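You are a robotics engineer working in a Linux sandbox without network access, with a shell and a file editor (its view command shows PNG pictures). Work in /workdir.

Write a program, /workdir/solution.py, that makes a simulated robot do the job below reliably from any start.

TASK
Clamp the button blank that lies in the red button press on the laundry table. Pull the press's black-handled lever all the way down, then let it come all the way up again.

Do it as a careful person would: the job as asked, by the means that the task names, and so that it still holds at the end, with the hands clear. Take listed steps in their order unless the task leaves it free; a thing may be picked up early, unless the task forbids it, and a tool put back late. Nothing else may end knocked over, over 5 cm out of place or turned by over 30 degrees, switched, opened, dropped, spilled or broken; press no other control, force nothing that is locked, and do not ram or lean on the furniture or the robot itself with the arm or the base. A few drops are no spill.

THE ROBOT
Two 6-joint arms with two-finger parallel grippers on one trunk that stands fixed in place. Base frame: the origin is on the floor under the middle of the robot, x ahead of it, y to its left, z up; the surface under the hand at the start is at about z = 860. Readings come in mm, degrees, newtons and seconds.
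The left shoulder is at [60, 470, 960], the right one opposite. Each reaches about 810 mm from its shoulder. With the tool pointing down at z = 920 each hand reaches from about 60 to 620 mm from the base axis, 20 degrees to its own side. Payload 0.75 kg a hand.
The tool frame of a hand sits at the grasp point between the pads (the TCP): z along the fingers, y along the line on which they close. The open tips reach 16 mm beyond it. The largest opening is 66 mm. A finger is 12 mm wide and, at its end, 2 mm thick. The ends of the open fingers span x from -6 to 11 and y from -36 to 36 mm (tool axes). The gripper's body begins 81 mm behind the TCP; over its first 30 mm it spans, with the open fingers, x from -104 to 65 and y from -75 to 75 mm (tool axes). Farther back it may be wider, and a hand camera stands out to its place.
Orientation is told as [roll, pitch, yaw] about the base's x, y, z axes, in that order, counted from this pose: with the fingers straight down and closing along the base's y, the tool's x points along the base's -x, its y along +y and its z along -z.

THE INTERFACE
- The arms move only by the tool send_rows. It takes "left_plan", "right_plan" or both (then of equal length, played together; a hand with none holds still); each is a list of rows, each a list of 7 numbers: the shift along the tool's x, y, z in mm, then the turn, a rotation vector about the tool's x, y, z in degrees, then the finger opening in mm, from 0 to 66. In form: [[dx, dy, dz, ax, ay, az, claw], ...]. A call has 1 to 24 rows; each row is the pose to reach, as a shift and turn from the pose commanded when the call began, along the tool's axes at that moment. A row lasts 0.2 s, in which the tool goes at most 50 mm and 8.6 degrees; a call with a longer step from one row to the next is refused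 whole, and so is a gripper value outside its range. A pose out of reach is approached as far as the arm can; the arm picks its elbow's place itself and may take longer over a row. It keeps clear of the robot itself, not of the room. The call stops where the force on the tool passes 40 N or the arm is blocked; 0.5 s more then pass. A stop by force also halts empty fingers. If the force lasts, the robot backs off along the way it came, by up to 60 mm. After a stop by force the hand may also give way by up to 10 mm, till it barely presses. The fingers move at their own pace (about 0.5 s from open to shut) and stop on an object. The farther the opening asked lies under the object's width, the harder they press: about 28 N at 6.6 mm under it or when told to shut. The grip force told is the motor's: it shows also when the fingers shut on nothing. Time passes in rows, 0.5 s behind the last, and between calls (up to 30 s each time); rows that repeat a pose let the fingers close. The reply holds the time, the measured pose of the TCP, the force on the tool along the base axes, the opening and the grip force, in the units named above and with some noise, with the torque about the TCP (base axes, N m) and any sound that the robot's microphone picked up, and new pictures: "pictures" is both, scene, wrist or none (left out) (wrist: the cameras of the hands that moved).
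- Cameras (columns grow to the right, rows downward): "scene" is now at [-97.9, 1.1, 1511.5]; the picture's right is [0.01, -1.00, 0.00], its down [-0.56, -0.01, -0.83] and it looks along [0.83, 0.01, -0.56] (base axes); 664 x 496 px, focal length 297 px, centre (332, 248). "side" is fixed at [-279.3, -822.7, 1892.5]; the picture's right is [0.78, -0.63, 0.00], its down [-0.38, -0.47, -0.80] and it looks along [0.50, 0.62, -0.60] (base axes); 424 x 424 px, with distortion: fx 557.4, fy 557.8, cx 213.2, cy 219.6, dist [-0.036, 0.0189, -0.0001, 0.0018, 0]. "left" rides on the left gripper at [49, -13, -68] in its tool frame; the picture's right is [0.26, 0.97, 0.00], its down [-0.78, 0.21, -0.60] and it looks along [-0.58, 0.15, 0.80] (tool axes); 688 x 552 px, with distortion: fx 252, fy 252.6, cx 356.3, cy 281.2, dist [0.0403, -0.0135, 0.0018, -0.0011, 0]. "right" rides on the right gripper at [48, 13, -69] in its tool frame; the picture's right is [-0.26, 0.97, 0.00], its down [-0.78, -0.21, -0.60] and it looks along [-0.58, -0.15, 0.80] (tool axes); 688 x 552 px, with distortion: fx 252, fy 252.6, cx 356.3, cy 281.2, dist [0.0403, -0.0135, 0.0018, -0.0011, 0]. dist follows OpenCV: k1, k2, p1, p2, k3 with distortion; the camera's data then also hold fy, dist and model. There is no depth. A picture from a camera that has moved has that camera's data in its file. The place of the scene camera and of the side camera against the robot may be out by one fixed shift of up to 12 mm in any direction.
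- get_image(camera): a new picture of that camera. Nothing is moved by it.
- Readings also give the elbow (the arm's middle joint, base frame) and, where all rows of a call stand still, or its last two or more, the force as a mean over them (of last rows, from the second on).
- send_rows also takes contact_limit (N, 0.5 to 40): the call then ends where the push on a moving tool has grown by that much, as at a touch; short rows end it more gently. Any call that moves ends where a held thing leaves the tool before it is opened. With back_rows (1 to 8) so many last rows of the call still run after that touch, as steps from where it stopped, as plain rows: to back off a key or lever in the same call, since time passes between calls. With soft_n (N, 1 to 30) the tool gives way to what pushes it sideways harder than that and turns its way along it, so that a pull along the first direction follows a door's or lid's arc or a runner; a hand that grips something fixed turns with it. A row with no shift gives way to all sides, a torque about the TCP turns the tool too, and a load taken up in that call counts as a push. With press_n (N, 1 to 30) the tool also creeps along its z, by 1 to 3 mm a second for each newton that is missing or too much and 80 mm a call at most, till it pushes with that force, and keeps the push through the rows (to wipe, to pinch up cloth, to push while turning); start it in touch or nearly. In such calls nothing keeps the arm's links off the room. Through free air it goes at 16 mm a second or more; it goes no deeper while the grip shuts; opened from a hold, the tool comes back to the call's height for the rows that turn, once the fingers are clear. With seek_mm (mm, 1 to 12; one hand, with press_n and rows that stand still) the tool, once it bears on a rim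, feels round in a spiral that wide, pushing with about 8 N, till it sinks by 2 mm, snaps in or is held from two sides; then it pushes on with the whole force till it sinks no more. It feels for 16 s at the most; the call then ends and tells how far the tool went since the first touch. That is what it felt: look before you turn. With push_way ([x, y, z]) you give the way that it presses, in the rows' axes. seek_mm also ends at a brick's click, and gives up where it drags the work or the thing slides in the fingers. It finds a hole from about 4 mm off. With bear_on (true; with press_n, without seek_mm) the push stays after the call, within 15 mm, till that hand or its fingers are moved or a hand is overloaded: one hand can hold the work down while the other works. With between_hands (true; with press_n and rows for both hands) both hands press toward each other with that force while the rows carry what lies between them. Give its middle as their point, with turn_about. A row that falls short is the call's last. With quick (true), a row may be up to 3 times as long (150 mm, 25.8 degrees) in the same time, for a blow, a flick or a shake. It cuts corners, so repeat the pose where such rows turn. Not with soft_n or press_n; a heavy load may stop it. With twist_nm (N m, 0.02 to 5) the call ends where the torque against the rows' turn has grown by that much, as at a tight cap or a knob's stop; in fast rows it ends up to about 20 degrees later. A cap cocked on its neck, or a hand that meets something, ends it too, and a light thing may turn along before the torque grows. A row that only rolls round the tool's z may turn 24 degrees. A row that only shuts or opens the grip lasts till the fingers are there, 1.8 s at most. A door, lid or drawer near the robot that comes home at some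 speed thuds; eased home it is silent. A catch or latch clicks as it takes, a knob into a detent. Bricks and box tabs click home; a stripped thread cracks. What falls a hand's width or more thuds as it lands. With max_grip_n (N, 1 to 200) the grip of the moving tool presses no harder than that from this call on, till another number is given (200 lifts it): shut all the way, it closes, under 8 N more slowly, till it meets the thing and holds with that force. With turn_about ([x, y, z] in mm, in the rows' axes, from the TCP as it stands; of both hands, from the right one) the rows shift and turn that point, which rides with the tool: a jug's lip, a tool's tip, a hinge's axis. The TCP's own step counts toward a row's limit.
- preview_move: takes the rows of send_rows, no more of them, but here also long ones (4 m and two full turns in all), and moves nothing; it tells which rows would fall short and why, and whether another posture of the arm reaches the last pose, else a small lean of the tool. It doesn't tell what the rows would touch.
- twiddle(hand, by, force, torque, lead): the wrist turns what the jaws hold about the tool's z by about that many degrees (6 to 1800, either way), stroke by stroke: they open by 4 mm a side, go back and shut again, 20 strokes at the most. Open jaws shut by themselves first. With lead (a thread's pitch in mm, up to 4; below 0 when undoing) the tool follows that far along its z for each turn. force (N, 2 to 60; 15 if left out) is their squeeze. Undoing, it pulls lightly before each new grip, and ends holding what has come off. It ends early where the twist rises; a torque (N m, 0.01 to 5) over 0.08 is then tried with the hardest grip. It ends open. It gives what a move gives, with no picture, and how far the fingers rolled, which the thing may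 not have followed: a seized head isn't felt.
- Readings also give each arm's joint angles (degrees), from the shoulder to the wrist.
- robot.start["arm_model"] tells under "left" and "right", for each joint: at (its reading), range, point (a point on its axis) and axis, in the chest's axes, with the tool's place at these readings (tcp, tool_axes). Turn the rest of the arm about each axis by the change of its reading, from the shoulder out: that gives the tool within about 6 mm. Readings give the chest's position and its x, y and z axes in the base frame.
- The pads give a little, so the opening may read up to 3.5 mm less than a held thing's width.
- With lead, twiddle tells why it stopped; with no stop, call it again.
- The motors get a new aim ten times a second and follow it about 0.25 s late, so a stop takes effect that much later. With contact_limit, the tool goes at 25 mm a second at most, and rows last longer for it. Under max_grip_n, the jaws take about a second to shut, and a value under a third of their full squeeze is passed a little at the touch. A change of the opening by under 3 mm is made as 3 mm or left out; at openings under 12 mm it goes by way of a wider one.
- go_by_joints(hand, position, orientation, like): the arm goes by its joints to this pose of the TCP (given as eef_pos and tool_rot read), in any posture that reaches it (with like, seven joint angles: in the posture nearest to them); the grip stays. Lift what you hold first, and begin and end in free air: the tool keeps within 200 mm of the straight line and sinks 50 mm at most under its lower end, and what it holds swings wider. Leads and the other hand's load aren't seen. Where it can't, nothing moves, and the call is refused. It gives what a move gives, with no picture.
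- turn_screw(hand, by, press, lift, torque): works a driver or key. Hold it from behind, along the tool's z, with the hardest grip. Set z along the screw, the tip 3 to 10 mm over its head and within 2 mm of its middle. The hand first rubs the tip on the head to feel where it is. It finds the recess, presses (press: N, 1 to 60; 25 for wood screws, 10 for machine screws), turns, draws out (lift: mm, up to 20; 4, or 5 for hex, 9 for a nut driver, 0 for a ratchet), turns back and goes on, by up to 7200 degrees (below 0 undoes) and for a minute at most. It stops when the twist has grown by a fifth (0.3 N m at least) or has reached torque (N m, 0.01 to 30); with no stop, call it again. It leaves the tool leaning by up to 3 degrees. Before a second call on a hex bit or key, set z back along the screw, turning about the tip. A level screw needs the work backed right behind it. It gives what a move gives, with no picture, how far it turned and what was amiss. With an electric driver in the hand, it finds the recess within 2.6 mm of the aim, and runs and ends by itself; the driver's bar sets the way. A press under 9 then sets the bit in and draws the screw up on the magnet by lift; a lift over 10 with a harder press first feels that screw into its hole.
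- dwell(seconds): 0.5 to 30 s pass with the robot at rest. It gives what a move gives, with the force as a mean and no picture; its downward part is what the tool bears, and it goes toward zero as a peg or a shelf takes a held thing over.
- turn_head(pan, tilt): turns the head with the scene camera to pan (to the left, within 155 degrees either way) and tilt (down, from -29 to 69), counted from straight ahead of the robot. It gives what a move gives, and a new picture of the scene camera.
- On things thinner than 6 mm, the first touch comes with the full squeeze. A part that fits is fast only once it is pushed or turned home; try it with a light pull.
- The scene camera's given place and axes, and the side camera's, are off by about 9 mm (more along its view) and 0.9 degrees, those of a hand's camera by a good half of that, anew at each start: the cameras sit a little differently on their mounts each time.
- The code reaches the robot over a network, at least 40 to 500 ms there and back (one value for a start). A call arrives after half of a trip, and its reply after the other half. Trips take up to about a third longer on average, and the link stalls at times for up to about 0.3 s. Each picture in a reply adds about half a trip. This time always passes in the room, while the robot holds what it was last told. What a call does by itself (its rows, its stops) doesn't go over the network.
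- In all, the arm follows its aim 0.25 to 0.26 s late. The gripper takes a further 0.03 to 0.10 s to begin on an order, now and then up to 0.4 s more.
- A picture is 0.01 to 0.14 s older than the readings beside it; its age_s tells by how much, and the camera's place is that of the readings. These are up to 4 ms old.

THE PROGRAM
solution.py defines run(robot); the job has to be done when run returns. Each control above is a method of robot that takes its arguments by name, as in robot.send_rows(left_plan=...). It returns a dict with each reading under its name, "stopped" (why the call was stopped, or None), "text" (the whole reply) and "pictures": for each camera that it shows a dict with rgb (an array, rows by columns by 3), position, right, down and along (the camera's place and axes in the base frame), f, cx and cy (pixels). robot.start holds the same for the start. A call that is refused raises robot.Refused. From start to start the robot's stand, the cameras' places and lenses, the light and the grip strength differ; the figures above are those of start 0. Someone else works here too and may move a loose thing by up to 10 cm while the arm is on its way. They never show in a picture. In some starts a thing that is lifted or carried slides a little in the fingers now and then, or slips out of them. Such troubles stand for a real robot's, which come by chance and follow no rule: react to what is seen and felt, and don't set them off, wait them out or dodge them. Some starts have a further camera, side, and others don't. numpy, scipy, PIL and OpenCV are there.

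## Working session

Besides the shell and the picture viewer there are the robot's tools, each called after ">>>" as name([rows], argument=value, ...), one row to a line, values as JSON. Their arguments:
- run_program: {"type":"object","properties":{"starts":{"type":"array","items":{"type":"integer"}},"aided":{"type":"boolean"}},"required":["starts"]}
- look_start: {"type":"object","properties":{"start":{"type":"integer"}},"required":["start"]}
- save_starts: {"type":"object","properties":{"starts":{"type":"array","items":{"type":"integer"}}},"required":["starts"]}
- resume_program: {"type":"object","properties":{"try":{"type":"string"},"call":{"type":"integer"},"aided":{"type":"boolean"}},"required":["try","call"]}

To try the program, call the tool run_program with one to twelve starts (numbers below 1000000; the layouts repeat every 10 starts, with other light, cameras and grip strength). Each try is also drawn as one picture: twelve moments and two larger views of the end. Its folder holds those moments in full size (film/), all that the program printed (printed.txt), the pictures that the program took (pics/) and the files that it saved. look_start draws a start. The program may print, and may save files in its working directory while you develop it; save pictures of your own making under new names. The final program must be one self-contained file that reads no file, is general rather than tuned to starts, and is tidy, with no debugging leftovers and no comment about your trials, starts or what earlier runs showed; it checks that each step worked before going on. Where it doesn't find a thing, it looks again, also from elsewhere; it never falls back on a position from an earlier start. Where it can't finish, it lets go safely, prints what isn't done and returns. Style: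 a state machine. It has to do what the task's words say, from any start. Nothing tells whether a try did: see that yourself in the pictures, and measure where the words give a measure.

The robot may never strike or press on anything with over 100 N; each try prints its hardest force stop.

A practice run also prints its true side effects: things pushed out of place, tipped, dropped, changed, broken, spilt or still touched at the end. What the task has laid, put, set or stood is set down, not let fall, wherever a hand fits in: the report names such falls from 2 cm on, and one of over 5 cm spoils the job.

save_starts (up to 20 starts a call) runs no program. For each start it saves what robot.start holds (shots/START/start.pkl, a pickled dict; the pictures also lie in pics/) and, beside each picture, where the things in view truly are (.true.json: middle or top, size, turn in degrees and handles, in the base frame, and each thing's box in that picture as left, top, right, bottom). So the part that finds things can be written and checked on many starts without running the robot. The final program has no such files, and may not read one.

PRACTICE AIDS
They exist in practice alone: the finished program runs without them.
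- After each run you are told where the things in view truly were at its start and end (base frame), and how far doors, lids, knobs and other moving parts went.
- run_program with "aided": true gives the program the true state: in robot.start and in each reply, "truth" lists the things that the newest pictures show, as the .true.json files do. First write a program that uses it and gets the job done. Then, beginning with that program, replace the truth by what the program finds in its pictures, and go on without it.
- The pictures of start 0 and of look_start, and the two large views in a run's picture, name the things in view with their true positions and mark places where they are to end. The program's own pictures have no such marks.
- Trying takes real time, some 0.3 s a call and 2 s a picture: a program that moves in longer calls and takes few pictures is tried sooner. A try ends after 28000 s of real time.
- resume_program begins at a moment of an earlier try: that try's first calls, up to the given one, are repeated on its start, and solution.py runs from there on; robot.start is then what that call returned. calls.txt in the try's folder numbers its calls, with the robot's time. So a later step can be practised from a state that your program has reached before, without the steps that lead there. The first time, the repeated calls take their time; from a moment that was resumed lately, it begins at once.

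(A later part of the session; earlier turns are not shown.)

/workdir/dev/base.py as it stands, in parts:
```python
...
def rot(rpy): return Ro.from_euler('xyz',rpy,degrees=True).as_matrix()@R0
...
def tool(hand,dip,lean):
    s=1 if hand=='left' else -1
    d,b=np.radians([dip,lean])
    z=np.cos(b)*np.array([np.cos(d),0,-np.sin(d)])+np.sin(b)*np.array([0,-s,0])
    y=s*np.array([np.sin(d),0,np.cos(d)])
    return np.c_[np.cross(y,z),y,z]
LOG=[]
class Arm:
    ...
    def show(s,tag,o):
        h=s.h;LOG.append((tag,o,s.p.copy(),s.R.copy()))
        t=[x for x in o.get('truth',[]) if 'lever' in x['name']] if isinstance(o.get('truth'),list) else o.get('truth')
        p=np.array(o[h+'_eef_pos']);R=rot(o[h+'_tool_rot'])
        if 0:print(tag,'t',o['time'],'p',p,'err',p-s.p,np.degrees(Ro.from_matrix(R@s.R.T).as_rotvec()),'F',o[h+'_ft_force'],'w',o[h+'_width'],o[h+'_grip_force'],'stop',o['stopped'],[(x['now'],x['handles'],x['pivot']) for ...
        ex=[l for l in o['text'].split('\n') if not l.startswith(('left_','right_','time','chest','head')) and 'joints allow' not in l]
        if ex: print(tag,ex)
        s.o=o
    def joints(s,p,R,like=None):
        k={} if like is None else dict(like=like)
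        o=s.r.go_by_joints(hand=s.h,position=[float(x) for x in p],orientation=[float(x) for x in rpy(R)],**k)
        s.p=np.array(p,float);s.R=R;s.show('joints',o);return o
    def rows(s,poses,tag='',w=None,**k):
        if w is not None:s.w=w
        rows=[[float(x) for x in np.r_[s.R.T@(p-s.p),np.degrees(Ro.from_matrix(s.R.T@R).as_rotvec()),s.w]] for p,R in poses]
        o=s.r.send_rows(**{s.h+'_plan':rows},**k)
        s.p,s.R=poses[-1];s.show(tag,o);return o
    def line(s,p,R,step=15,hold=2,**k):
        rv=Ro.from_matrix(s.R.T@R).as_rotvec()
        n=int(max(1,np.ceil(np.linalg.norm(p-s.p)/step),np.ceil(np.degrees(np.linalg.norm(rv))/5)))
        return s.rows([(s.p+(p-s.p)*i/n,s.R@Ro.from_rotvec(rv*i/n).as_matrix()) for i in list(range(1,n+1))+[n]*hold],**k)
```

View /workdir/dev/t.png

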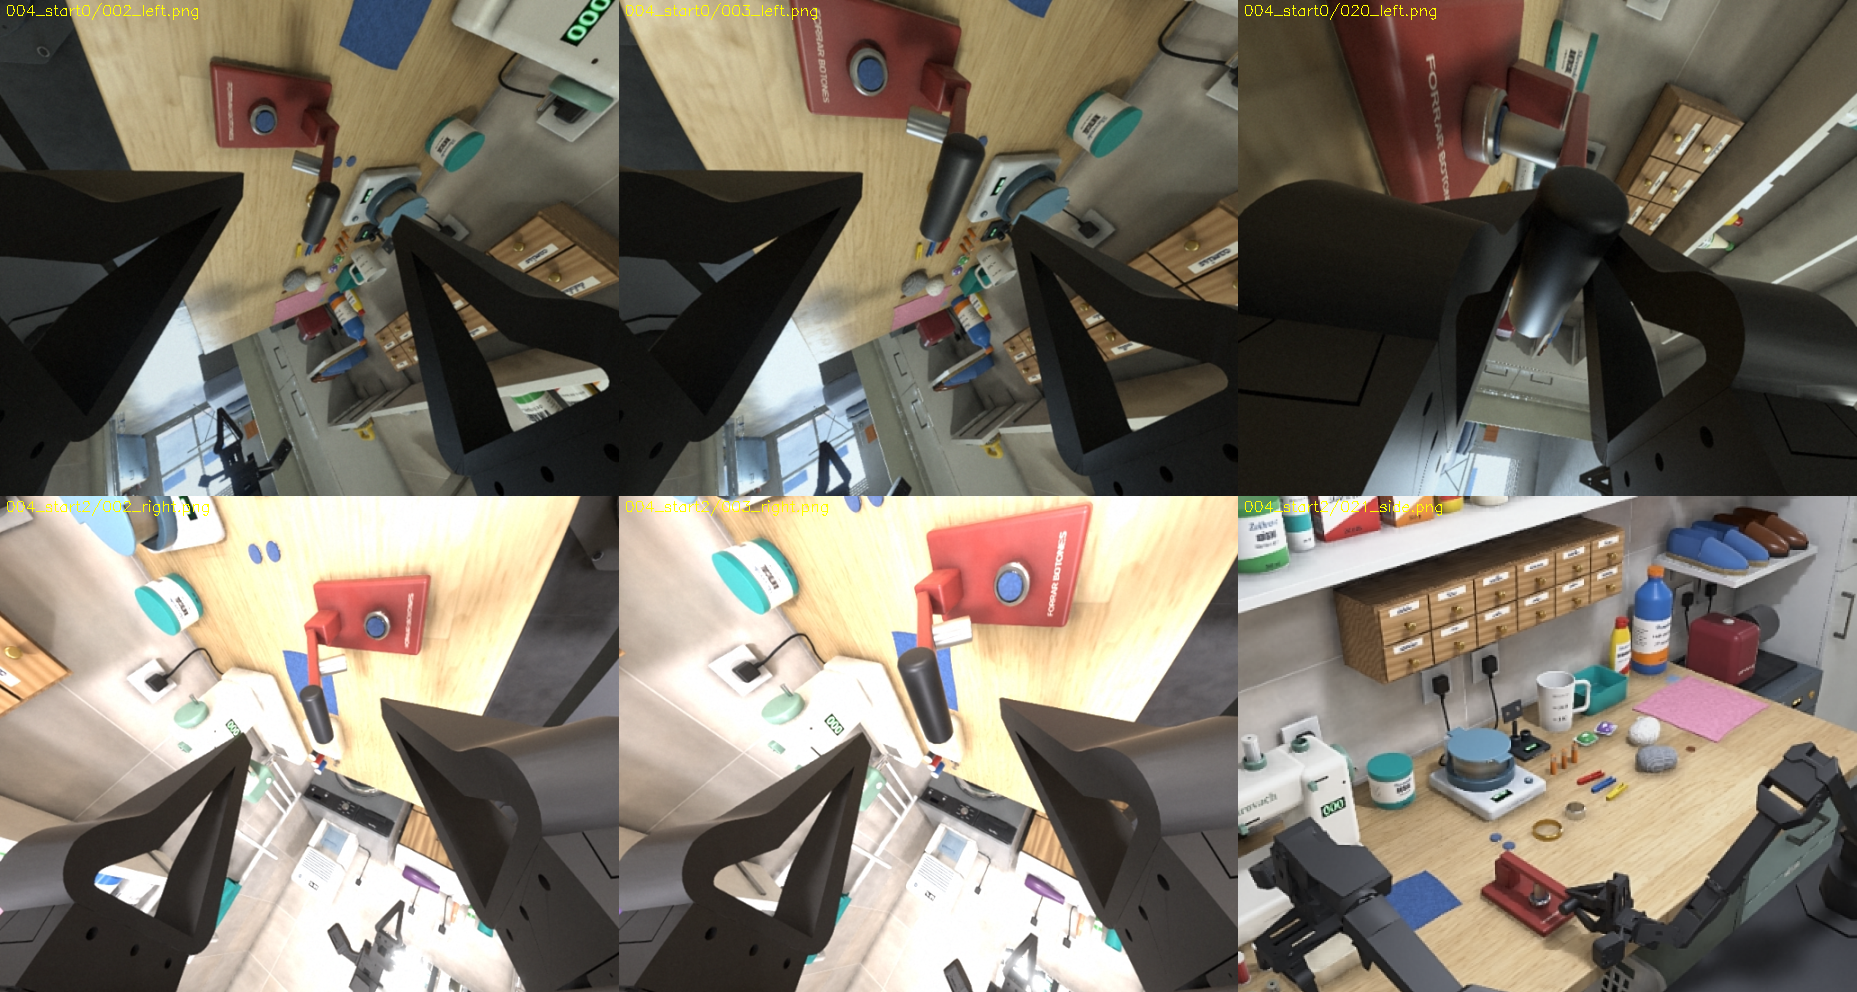

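>>> save_starts(starts=[20,21,22,23,24,25,26,27,28,29,30,31,32,33,34,35,36,37,38,39])

```text
shots/20: start.pkl, pics/000_scene.true.json, pics/000_right.true.json, pics/000_left.true.json, pics/000_side.true.json
shots/21: start.pkl, pics/000_scene.true.json, pics/000_right.true.json, pics/000_left.true.json, pics/000_side.true.json
shots/22: start.pkl, pics/000_scene.true.json, pics/000_right.true.json, pics/000_left.true.json, pics/000_side.true.json
shots/23: start.pkl, pics/000_scene.true.json, pics/000_right.true.json, pics/000_left.true.json, pics/000_side.true.json
shots/24: start.pkl, pics/000_scene.true.json, pics/000_right.true.json, pics/000_left.true.json, pics/000_side.true.json
shots/25: start.pkl, pics/000_scene.true.json, pics/000_right.true.json, pics/000_left.true.json, pics/000_side.true.json
shots/26: start.pkl, pics/000_scene.true.json, pics/000_right.true.json, pics/000_left.true.json, pics/000_side.true.json
shots/27: start.pkl, pics/000_scene.true.json, pics/000_right.true.json, pics/000_left.true.json, pics/000_side.true.json
shots/28: start.pkl, pics/000_scene.true.json, pics/000_right.true.json, pics/000_left.true.json, pics/000_side.true.json
shots/29: start.pkl, pics/000_scene.true.json, pics/000_right.true.json, pics/000_left.true.json, pics/000_side.true.json
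shots/30: start.pkl, pics/000_scene.true.json, pics/000_right.true.json, pics/000_left.true.json, pics/000_side.true.json
shots/31: start.pkl, pics/000_scene.true.json, pics/000_right.true.json, pics/000_left.true.json, pics/000_side.true.json
shots/32: start.pkl, pics/000_scene.true.json, pics/000_right.true.json, pics/000_left.true.json, pics/000_side.true.json
shots/33: start.pkl, pics/000_scene.true.json, pics/000_right.true.json, pics/000_left.true.json, pics/000_side.true.json
shots/34: start.pkl, pics/000_scene.true.json, pics/000_right.true.json, pics/000_left.true.json, pics/000_side.true.json
shots/35: start.pkl, pics/000_scene.true.json, pics/000_right.true.json, pics/000_left.true.json, pics/000_side.true.json
shots/36: start.pkl, pics/000_scene.true.json, pics/000_right.true.json, pics/000_left.true.json, pics/000_side.true.json
shots/37: start.pkl, pics/000_scene.true.json, pics/000_right.true.json, pics/000_left.true.json, pics/000_side.true.json
shots/38: start.pkl, pics/000_scene.true.json, pics/000_right.true.json, pics/000_left.true.json, pics/000_side.true.json
shots/39: start.pkl, pics/000_scene.true.json, pics/000_right.true.json, pics/000_left.true.json, pics/000_side.true.json
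```

>>> save_starts(starts=[40,41,42,43,44,45,46,47,48,49,50,51,52,53,54,55,56,57,58,59])

```text
shots/40: start.pkl, pics/000_scene.true.json, pics/000_right.true.json, pics/000_left.true.json, pics/000_side.true.json
shots/41: start.pkl, pics/000_scene.true.json, pics/000_right.true.json, pics/000_left.true.json, pics/000_side.true.json
shots/42: start.pkl, pics/000_scene.true.json, pics/000_right.true.json, pics/000_left.true.json, pics/000_side.true.json
shots/43: start.pkl, pics/000_scene.true.json, pics/000_right.true.json, pics/000_left.true.json, pics/000_side.true.json
shots/44: start.pkl, pics/000_scene.true.json, pics/000_right.true.json, pics/000_left.true.json, pics/000_side.true.json
shots/45: start.pkl, pics/000_scene.true.json, pics/000_right.true.json, pics/000_left.true.json, pics/000_side.true.json
shots/46: start.pkl, pics/000_scene.true.json, pics/000_right.true.json, pics/000_left.true.json, pics/000_side.true.json
shots/47: start.pkl, pics/000_scene.true.json, pics/000_right.true.json, pics/000_left.true.json, pics/000_side.true.json
shots/48: start.pkl, pics/000_scene.true.json, pics/000_right.true.json, pics/000_left.true.json, pics/000_side.true.json
shots/49: start.pkl, pics/000_scene.true.json, pics/000_right.true.json, pics/000_left.true.json, pics/000_side.true.json
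shots/50: start.pkl, pics/000_scene.true.json, pics/000_right.true.json, pics/000_left.true.json, pics/000_side.true.json
shots/51: start.pkl, pics/000_scene.true.json, pics/000_right.true.json, pics/000_left.true.json, pics/000_side.true.json
shots/52: start.pkl, pics/000_scene.true.json, pics/000_right.true.json, pics/000_left.true.json, pics/000_side.true.json
shots/53: start.pkl, pics/000_scene.true.json, pics/000_right.true.json, pics/000_left.true.json, pics/000_side.true.json
shots/54: start.pkl, pics/000_scene.true.json, pics/000_right.true.json, pics/000_left.true.json, pics/000_side.true.json
shots/55: start.pkl, pics/000_scene.true.json, pics/000_right.true.json, pics/000_left.true.json, pics/000_side.true.json
shots/56: start.pkl, pics/000_scene.true.json, pics/000_right.true.json, pics/000_left.true.json, pics/000_side.true.json
shots/57: start.pkl, pics/000_scene.true.json, pics/000_right.true.json, pics/000_left.true.json, pics/000_side.true.json
shots/58: start.pkl, pics/000_scene.true.json, pics/000_right.true.json, pics/000_left.true.json, pics/000_side.true.json
shots/59: start.pkl, pics/000_scene.true.json, pics/000_right.true.json, pics/000_left.true.json, pics/000_side.true.json
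```

```bash
cd /workdir; python - <<'E'
import pickle,json,numpy as np
for i in range(60):
    s=pickle.load(open(f'shots/{i}/start.pkl','rb'))
    t=[x for x in json.load(open(f'shots/{i}/pics/000_scene.true.json'))['things'] if 'lever' in x['name']]
    odd=[(h,s[h+'_eef_pos'],s[h+'_tool_rot'],s[h+'_width']) for h in('left','right') if abs(abs(s[h+'_eef_pos'][1])-470)>3 or abs(s[h+'_eef_pos'][0]-300)>3]
    if odd or not t or 'side' not in s['pictures']: print(i,t[0]['pivot'] if t else None,'side' in s['pictures'],s['head pan, tilt'],odd)
E
```

```text
10 [535.0, 40.0, 937.0] True [-14.2, 48.3] [('left', [243.0, 158.4, 1215.6], [0.3, 0.2, -0.1], 66.0)]
```

```bash
cd /workdir; cp solution.py dev/explore3.py; cp dev/base.py solution.py; sed -i "s/if ex: print(tag,ex)/if ex and 'thud' not in str(ex): print(tag,ex)/" solution.py; cat >> solution.py <<'E'
def run(robot):
    def truth(o): return np.array([x for x in o['truth'] if 'lever' in x['name']][0]['pivot'])
    piv=truth(robot.start);hand='left' if piv[1]>0 else 'right';s=1 if hand=='left' else -1
    a=Arm(robot,hand)
    H=lambda d:piv+175*np.array([-np.cos(np.radians(d)),0,np.sin(np.radians(d))])
    R=tool(hand,52,15)
    a.joints(H(55)-R[:,2]*130+[0,s*50,0],R,like=[59,20,0,60,-30,70,-30])
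    o=robot.get_image(camera=hand);a.show('look',o);piv=truth(o)
    o=a.line(H(55)-R[:,2]*70+[0,0,6],R,step=15,tag='pre',pictures='wrist');piv=truth(o)
    o=a.line(H(55)-R[:,2]*35+[0,0,8],R,step=15,tag='near',pictures='wrist');piv=truth(o)
    a.line(H(55)+R[:,2]*2+[0,0,8],R,step=8,tag='at')
    a.rows([(a.p,a.R)]*4,w=0,tag='shut')
    for d in (40,25,10,0):
        R=tool(hand,max(12,d-3),15)
        o=a.line(H(d)+R[:,2]*2+[0,0,8*d/55],R,step=6,tag=f'd{d}')
    for k in range(9):
        z=a.o[hand+'_eef_pos'][2]
        o=a.line(a.p-[0,0,7],a.R,step=3,tag=f'push{k}')
        if o['stopped'] or z-o[hand+'_eef_pos'][2]<1.5:break
    robot.get_image(camera=hand)
    if o['stopped']: a.p=np.array(o[hand+'_eef_pos']);a.R=rot(o[hand+'_tool_rot'])
    for d in (0,15,30,50):
        R=tool(hand,max(12,d-3),15)
        o=a.line(H(d)+R[:,2]*2+[0,0,d/55*8],R,step=6,tag=f'u{d}')
    a.rows([(a.p,a.R)]*4,w=66,tag='open')
    a.line(H(55)-R[:,2]*90+[0,0,20],R,pictures='wrist',tag='back')
    pickle.dump(LOG,open('log.pkl','wb'))
E
```

```text
(no output)
```

>>> run_program(starts=[1,4,5,6,7,8,9,10,11,12], aided=true)

```text
start 1: the program crashed; ended at 3 s after 2 calls; force stops 0; side effects: press lever was not taken as far as it goes; picture: runs/007_start1/film.png
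truly, at the start (base frame, mm): button press lever middle [519.0, -10.0, 1026.0], turned to -55.0 degrees (shut -55.0, open 0.0)
truly, at the end (base frame, mm): button press lever middle [519.0, -10.0, 1026.0], turned to -55.0 degrees (shut -55.0, open 0.0); button blank middle [500.0, -10.0, 892.0], turned 90.0 degrees; button press middle [525.0, -10.0, 894.0], turned -90.0 degrees; brass bangle middle [660.0, -190.0, 866.0], turned 90.0 degrees; button blank middle [680.0, -100.0, 862.0], turned 90.0 degrees; steel napkin ring middle [660.0, -275.0, 871.0], turned 90.0 degrees; button blank middle [720.0, -100.0, 862.0], turned 90.0 degrees
truly, parts that move: button press lever turns from -55 (shut) to 0 (open) degrees: -55 at the start, -55 to -55 on the way, -55 at the end
Traceback (most recent call last):
  File "solution.py", line 44, in run
    o=robot.get_image(camera=hand);a.show('look',o);piv=truth(o)
                                   ~~~~~~^^^^^^^^^^
  File "solution.py", line 19, in show
    p=np.array(o[h+'_eef_pos']);R=rot(o[h+'_tool_rot'])
               ~^^^^^^^^^^^^^^
KeyError: 'right_eef_pos'

start 4: the program crashed; ended at 2 s after 2 calls; force stops 0; side effects: press lever was not taken as far as it goes; picture: runs/007_start4/film.png
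truly, at the start (base frame, mm): button press lever middle [519.0, -10.0, 1026.0], turned to -55.0 degrees (shut -55.0, open 0.0)
truly, at the end (base frame, mm): button press lever middle [519.0, -10.0, 1026.0], turned to -55.0 degrees (shut -55.0, open 0.0); button blank middle [500.0, -10.0, 892.0], turned 90.0 degrees; button press middle [525.0, -10.0, 894.0], turned -90.0 degrees; brass bangle middle [660.0, -190.0, 866.0], turned 90.0 degrees; button blank middle [680.0, -100.0, 862.0], turned 90.0 degrees; steel napkin ring middle [660.0, -275.0, 871.0], turned 90.0 degrees; button blank middle [720.0, -100.0, 862.0], turned 90.0 degrees
truly, parts that move: button press lever turns from -55 (shut) to 0 (open) degrees: -55 at the start, -55 to -55 on the way, -55 at the end
Traceback (most recent call last):
  File "solution.py", line 44, in run
    o=robot.get_image(camera=hand);a.show('look',o);piv=truth(o)
                                   ~~~~~~^^^^^^^^^^
  File "solution.py", line 19, in show
    p=np.array(o[h+'_eef_pos']);R=rot(o[h+'_tool_rot'])
               ~^^^^^^^^^^^^^^
KeyError: 'right_eef_pos'

start 5: the program crashed; ended at 2 s after 2 calls; force stops 0; side effects: press lever was not taken as far as it goes; picture: runs/007_start5/film.png
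truly, at the start (base frame, mm): button press lever middle [469.0, -10.0, 1026.0], turned to -55.0 degrees (shut -55.0, open 0.0); rolled sports sock pair middle [612.0, -547.0, 883.0]; peg arm middle [598.0, -397.0, 865.0], turned to -0.0 degrees (shut 0.0, open 14.0); steel bobbin middle [620.0, 480.0, 869.0], turned -90.0 degrees; steel bobbin middle [620.0, 440.0, 869.0], turned -90.0 degrees; clothes peg middle [606.0, -399.0, 865.0], turned -82.0 degrees
truly, at the end (base frame, mm): button press lever middle [469.0, -10.0, 1026.0], turned to -55.0 degrees (shut -55.0, open 0.0); button blank middle [450.0, -10.0, 892.0], turned 90.0 degrees; button press middle [475.0, -10.0, 894.0], turned -90.0 degrees; brass bangle middle [610.0, -190.0, 866.0], turned 90.0 degrees; button blank middle [630.0, -100.0, 862.0], turned 90.0 degrees; steel bobbin middle [620.0, 480.0, 869.0], turned -90.0 degrees; steel bobbin middle [620.0, 440.0, 869.0], turned -90.0 degrees; steel napkin ring middle [610.0, -275.0, 871.0], turned 90.0 degrees; button blank middle [670.0, -100.0, 862.0], turned 90.0 degrees
truly, parts that move: button press lever turns from -55 (shut) to 0 (open) degrees: -55 at the start, -55 to -55 on the way, -55 at the end; peg arm turns from 0 (shut) to 14 (open) degrees: -0 at the start, -0 to -0 on the way, -0 at the end
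Traceback (most recent call last):
  File "solution.py", line 44, in run
    o=robot.get_image(camera=hand);a.show('look',o);piv=truth(o)
                                   ~~~~~~^^^^^^^^^^
  File "solution.py", line 19, in show
    p=np.array(o[h+'_eef_pos']);R=rot(o[h+'_tool_rot'])
               ~^^^^^^^^^^^^^^
KeyError: 'right_eef_pos'

start 6: the program crashed; ended at 3 s after 2 calls; force stops 0; side effects: press lever was not taken as far as it goes; picture: runs/007_start6/film.png
truly, at the start (base frame, mm): button press lever middle [469.0, 40.0, 1026.0], turned to -55.0 degrees (shut -55.0, open 0.0); rolled sports sock pair middle [612.0, -497.0, 883.0]; steel bobbin middle [620.0, 490.0, 869.0], turned -90.0 degrees; steel bobbin middle [620.0, 530.0, 869.0], turned -90.0 degrees; peg arm middle [598.0, -347.0, 865.0], turned to -0.0 degrees (shut 0.0, open 14.0); notions tray middle [620.0, 370.0, 880.0], turned -90.0 degrees; clothes peg middle [606.0, -349.0, 865.0], turned -82.0 degrees; coin middle [600.0, -620.0, 861.0], turned 90.0 degrees
truly, at the end (base frame, mm): button press lever middle [469.0, 40.0, 1026.0], turned to -55.0 degrees (shut -55.0, open 0.0); button blank middle [450.0, 40.0, 892.0], turned 90.0 degrees; button press middle [475.0, 40.0, 894.0], turned -90.0 degrees; rolled sports sock pair middle [612.0, -497.0, 883.0]; denim patch middle [633.0, 202.0, 861.0], its own corners [[573.0, 288.0, 862.0], [562.0, 130.0, 862.0], [689.0, 118.0, 863.0], [700.0, 276.0, 861.0]], 100% lying open; peg arm middle [598.0, -347.0, 865.0], turned to -0.0 degrees (shut 0.0, open 14.0); clothes peg middle [606.0, -349.0, 865.0], turned -82.0 degrees; bobbin winder slider middle [772.0, 275.0, 1095.0], slid to 0.0 (shut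 0.0, open 30.0); button blank middle [630.0, -50.0, 862.0], turned 90.0 degrees; coin middle [600.0, -620.0, 861.0], turned 90.0 degrees
truly, parts that move: button press lever turns from -55 (shut) to 0 (open) degrees: -55 at the start, -55 to -55 on the way, -55 at the end; peg arm turns from 0 (shut) to 14 (open) degrees: -0 at the start, -0 to -0 on the way, -0 at the end; bobbin winder slider slides from 0 (shut) to 30 (open) mm: 0 at the start, 0 to 0 on the way, 0 at the end
Traceback (most recent call last):
  File "solution.py", line 44, in run
    o=robot.get_image(camera=hand);a.show('look',o);piv=truth(o)
                                   ~~~~~~^^^^^^^^^^
  File "solution.py", line 19, in show
    p=np.array(o[h+'_eef_pos']);R=rot(o[h+'_tool_rot'])
               ~^^^^^^^^^^^^^^
KeyError: 'left_eef_pos'

start 7: the program crashed; ended at 2 s after 2 calls; force stops 0; side effects: press lever was not taken as far as it goes; picture: runs/007_start7/film.png
truly, at the start (base frame, mm): button press lever middle [519.0, -10.0, 1026.0], turned to -55.0 degrees (shut -55.0, open 0.0)
truly, at the end (base frame, mm): button press lever middle [519.0, -10.0, 1026.0], turned to -55.0 degrees (shut -55.0, open 0.0); button blank middle [500.0, -10.0, 892.0], turned 90.0 degrees; button press middle [525.0, -10.0, 894.0], turned -90.0 degrees; brass bangle middle [660.0, -190.0, 866.0], turned 90.0 degrees; button blank middle [680.0, -100.0, 862.0], turned 90.0 degrees; steel napkin ring middle [660.0, -275.0, 871.0], turned 90.0 degrees; button blank middle [720.0, -100.0, 862.0], turned 90.0 degrees
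truly, parts that move: button press lever turns from -55 (shut) to 0 (open) degrees: -55 at the start, -55 to -55 on the way, -55 at the end
Traceback (most recent call last):
  File "solution.py", line 44, in run
    o=robot.get_image(camera=hand);a.show('look',o);piv=truth(o)
                                   ~~~~~~^^^^^^^^^^
  File "solution.py", line 19, in show
    p=np.array(o[h+'_eef_pos']);R=rot(o[h+'_tool_rot'])
               ~^^^^^^^^^^^^^^
KeyError: 'right_eef_pos'

start 8: the program crashed; ended at 3 s after 2 calls; force stops 0; side effects: press lever was not taken as far as it goes; picture: runs/007_start8/film.png
truly, at the start (base frame, mm): button press lever middle [469.0, -10.0, 1026.0], turned to -55.0 degrees (shut -55.0, open 0.0); rolled sports sock pair middle [612.0, -547.0, 883.0]; peg arm middle [598.0, -397.0, 865.0], turned to -0.0 degrees (shut 0.0, open 14.0); clothes peg middle [606.0, -399.0, 865.0], turned -82.0 degrees; steel bobbin middle [620.0, 480.0, 869.0], turned -90.0 degrees; steel bobbin middle [620.0, 440.0, 869.0], turned -90.0 degrees
truly, at the end (base frame, mm): button press lever middle [469.0, -10.0, 1026.0], turned to -55.0 degrees (shut -55.0, open 0.0); button blank middle [450.0, -10.0, 892.0], turned 90.0 degrees; button press middle [475.0, -10.0, 894.0], turned -90.0 degrees; brass bangle middle [610.0, -190.0, 866.0], turned 90.0 degrees; button blank middle [630.0, -100.0, 862.0], turned 90.0 degrees; steel napkin ring middle [610.0, -275.0, 871.0], turned 90.0 degrees; steel bobbin middle [620.0, 480.0, 869.0], turned -90.0 degrees; button blank middle [670.0, -100.0, 862.0], turned 90.0 degrees; steel bobbin middle [620.0, 440.0, 869.0], turned -90.0 degrees
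truly, parts that move: button press lever turns from -55 (shut) to 0 (open) degrees: -55 at the start, -55 to -55 on the way, -55 at the end; peg arm turns from 0 (shut) to 14 (open) degrees: -0 at the start, -0 to -0 on the way, -0 at the end
Traceback (most recent call last):
  File "solution.py", line 44, in run
    o=robot.get_image(camera=hand);a.show('look',o);piv=truth(o)
                                   ~~~~~~^^^^^^^^^^
  File "solution.py", line 19, in show
    p=np.array(o[h+'_eef_pos']);R=rot(o[h+'_tool_rot'])
               ~^^^^^^^^^^^^^^
KeyError: 'right_eef_pos'

start 9: the program crashed; ended at 2 s after 2 calls; force stops 0; side effects: press lever was not taken as far as it goes; picture: runs/007_start9/film.png
truly, at the start (base frame, mm): button press lever middle [469.0, 40.0, 1026.0], turned to -55.0 degrees (shut -55.0, open 0.0); rolled sports sock pair middle [612.0, -497.0, 883.0]; steel bobbin middle [620.0, 490.0, 869.0], turned -90.0 degrees; peg arm middle [598.0, -347.0, 865.0], turned to -0.0 degrees (shut 0.0, open 14.0); steel bobbin middle [620.0, 530.0, 869.0], turned -90.0 degrees; clothes peg middle [606.0, -349.0, 865.0], turned -82.0 degrees; notions tray middle [620.0, 370.0, 880.0], turned -90.0 degrees; coin middle [600.0, -620.0, 861.0], turned 90.0 degrees
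truly, at the end (base frame, mm): button press lever middle [469.0, 40.0, 1026.0], turned to -55.0 degrees (shut -55.0, open 0.0); button blank middle [450.0, 40.0, 892.0], turned 90.0 degrees; button press middle [475.0, 40.0, 894.0], turned -90.0 degrees; rolled sports sock pair middle [612.0, -497.0, 883.0]; denim patch middle [633.0, 202.0, 861.0], its own corners [[573.0, 288.0, 862.0], [562.0, 130.0, 862.0], [689.0, 118.0, 863.0], [700.0, 276.0, 861.0]], 100% lying open; peg arm middle [598.0, -347.0, 865.0], turned to -0.0 degrees (shut 0.0, open 14.0); clothes peg middle [606.0, -349.0, 865.0], turned -82.0 degrees; bobbin winder slider middle [772.0, 275.0, 1095.0], slid to 0.0 (shut 0.0, open 30.0); button blank middle [630.0, -50.0, 862.0], turned 90.0 degrees; coin middle [600.0, -620.0, 861.0], turned 90.0 degrees
truly, parts that move: button press lever turns from -55 (shut) to 0 (open) degrees: -55 at the start, -55 to -55 on the way, -55 at the end; peg arm turns from 0 (shut) to 14 (open) degrees: -0 at the start, -0 to -0 on the way, -0 at the end; bobbin winder slider slides from 0 (shut) to 30 (open) mm: 0 at the start, 0 to 0 on the way, 0 at the end
Traceback (most recent call last):
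  File "solution.py", line 44, in run
    o=robot.get_image(camera=hand);a.show('look',o);piv=truth(o)
                                   ~~~~~~^^^^^^^^^^
  File "solution.py", line 19, in show
    p=np.array(o[h+'_eef_pos']);R=rot(o[h+'_tool_rot'])
               ~^^^^^^^^^^^^^^
KeyError: 'left_eef_pos'

start 10: the program crashed; ended at 2 s after 2 calls; force stops 0; side effects: press lever was not taken as far as it goes; picture: runs/007_start10/film.png
truly, at the start (base frame, mm): button press lever middle [469.0, 40.0, 1026.0], turned to -55.0 degrees (shut -55.0, open 0.0); button blank middle [450.0, 40.0, 892.0], turned 90.0 degrees; rolled sports sock pair middle [612.0, -497.0, 883.0]; peg arm middle [598.0, -347.0, 865.0], turned to -0.0 degrees (shut 0.0, open 14.0); button press middle [475.0, 40.0, 894.0], turned -90.0 degrees; clothes peg middle [606.0, -349.0, 865.0], turned -82.0 degrees; coin middle [600.0, -620.0, 861.0], turned 90.0 degrees
truly, at the end (base frame, mm): button press lever middle [469.0, 40.0, 1026.0], turned to -55.0 degrees (shut -55.0, open 0.0); button blank middle [450.0, 40.0, 892.0], turned 90.0 degrees; button press middle [475.0, 40.0, 894.0], turned -90.0 degrees; denim patch middle [633.0, 202.0, 861.0], its own corners [[573.0, 288.0, 862.0], [562.0, 130.0, 862.0], [689.0, 118.0, 863.0], [700.0, 276.0, 861.0]], 100% lying open; rolled sports sock pair middle [612.0, -497.0, 883.0]; peg arm middle [598.0, -347.0, 865.0], turned to -0.0 degrees (shut 0.0, open 14.0); button blank middle [630.0, -50.0, 862.0], turned 90.0 degrees; clothes peg middle [606.0, -349.0, 865.0], turned -82.0 degrees; coin middle [600.0, -620.0, 861.0], turned 90.0 degrees
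truly, parts that move: button press lever turns from -55 (shut) to 0 (open) degrees: -55 at the start, -55 to -55 on the way, -55 at the end; peg arm turns from 0 (shut) to 14 (open) degrees: -0 at the start, -0 to -0 on the way, -0 at the end; bobbin winder slider slides from 0 (shut) to 30 (open) mm: 0 at the start, 0 to 0 on the way, 0 at the end
Traceback (most recent call last):
  File "solution.py", line 44, in run
    o=robot.get_image(camera=hand);a.show('look',o);piv=truth(o)
                                   ~~~~~~^^^^^^^^^^
  File "solution.py", line 19, in show
    p=np.array(o[h+'_eef_pos']);R=rot(o[h+'_tool_rot'])
               ~^^^^^^^^^^^^^^
KeyError: 'left_eef_pos'

start 11: the program crashed; ended at 3 s after 2 calls; force stops 0; side effects: press lever was not taken as far as it goes; picture: runs/007_start11/film.png
truly, at the start (base frame, mm): button press lever middle [519.0, -10.0, 1026.0], turned to -55.0 degrees (shut -55.0, open 0.0)
truly, at the end (base frame, mm): button press lever middle [519.0, -10.0, 1026.0], turned to -55.0 degrees (shut -55.0, open 0.0); button blank middle [500.0, -10.0, 892.0], turned 90.0 degrees; button press middle [525.0, -10.0, 894.0], turned -90.0 degrees; brass bangle middle [660.0, -190.0, 866.0], turned 90.0 degrees; button blank middle [680.0, -100.0, 862.0], turned 90.0 degrees; steel napkin ring middle [660.0, -275.0, 871.0], turned 90.0 degrees; button blank middle [720.0, -100.0, 862.0], turned 90.0 degrees
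truly, parts that move: button press lever turns from -55 (shut) to 0 (open) degrees: -55 at the start, -55 to -55 on the way, -55 at the end
Traceback (most recent call last):
  File "solution.py", line 44, in run
    o=robot.get_image(camera=hand);a.show('look',o);piv=truth(o)
                                   ~~~~~~^^^^^^^^^^
  File "solution.py", line 19, in show
    p=np.array(o[h+'_eef_pos']);R=rot(o[h+'_tool_rot'])
               ~^^^^^^^^^^^^^^
KeyError: 'right_eef_pos'

start 12: the program crashed; ended at 2 s after 2 calls; force stops 0; side effects: press lever was not taken as far as it goes; picture: runs/007_start12/film.png
truly, at the start (base frame, mm): button press lever middle [469.0, -10.0, 1026.0], turned to -55.0 degrees (shut -55.0, open 0.0); rolled sports sock pair middle [612.0, -547.0, 883.0]; peg arm middle [598.0, -397.0, 865.0], turned to -0.0 degrees (shut 0.0, open 14.0); clothes peg middle [606.0, -399.0, 865.0], turned -82.0 degrees; steel bobbin middle [620.0, 480.0, 869.0], turned -90.0 degrees; steel bobbin middle [620.0, 440.0, 869.0], turned -90.0 degrees
truly, at the end (base frame, mm): button press lever middle [469.0, -10.0, 1026.0], turned to -55.0 degrees (shut -55.0, open 0.0); button blank middle [450.0, -10.0, 892.0], turned 90.0 degrees; button press middle [475.0, -10.0, 894.0], turned -90.0 degrees; brass bangle middle [610.0, -190.0, 866.0], turned 90.0 degrees; button blank middle [630.0, -100.0, 862.0], turned 90.0 degrees; steel napkin ring middle [610.0, -275.0, 871.0], turned 90.0 degrees; steel bobbin middle [620.0, 480.0, 869.0], turned -90.0 degrees; steel bobbin middle [620.0, 440.0, 869.0], turned -90.0 degrees; button blank middle [670.0, -100.0, 862.0], turned 90.0 degrees
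truly, parts that move: button press lever turns from -55 (shut) to 0 (open) degrees: -55 at the start, -55 to -55 on the way, -55 at the end; peg arm turns from 0 (shut) to 14 (open) degrees: -0 at the start, -0 to -0 on the way, -0 at the end
Traceback (most recent call last):
  File "solution.py", line 44, in run
    o=robot.get_image(camera=hand);a.show('look',o);piv=truth(o)
                                   ~~~~~~^^^^^^^^^^
  File "solution.py", line 19, in show
    p=np.array(o[h+'_eef_pos']);R=rot(o[h+'_tool_rot'])
               ~^^^^^^^^^^^^^^
KeyError: 'right_eef_pos'
```

```bash
cd /workdir; sed -i "s/a.show('look',o);//" solution.py; cp solution.py dev/explore4.py; python - <<'E'
import cv2,glob,numpy as np
fs=sorted(glob.glob('runs/007*/pics/002_*.png'))
ims=[cv2.imread(f)[0:320,170:520] for f in fs]
for f,i in zip(fs,ims): cv2.putText(i,f.split('/')[1][4:],(5,15),0,.5,(0,255,255),1)
cv2.imwrite('dev/t.png',np.vstack([np.hstack(ims[:5]),np.hstack(ims[5:])]))
im=cv2.imread('runs/004_start2/pics/003_right.png')[0:290,290:540]
im2=cv2.imread('runs/004_start0/pics/002_left.png')[40:280,215:422]
cv2.imwrite('dev/z.png',np.hstack([cv2.resize(im,None,fx=4,fy=4,interpolation=cv2.INTER_CUBIC),cv2.resize(im2,(1000,1160),interpolation=cv2.INTER_CUBIC)]))
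E
```

```text
(no output)
```

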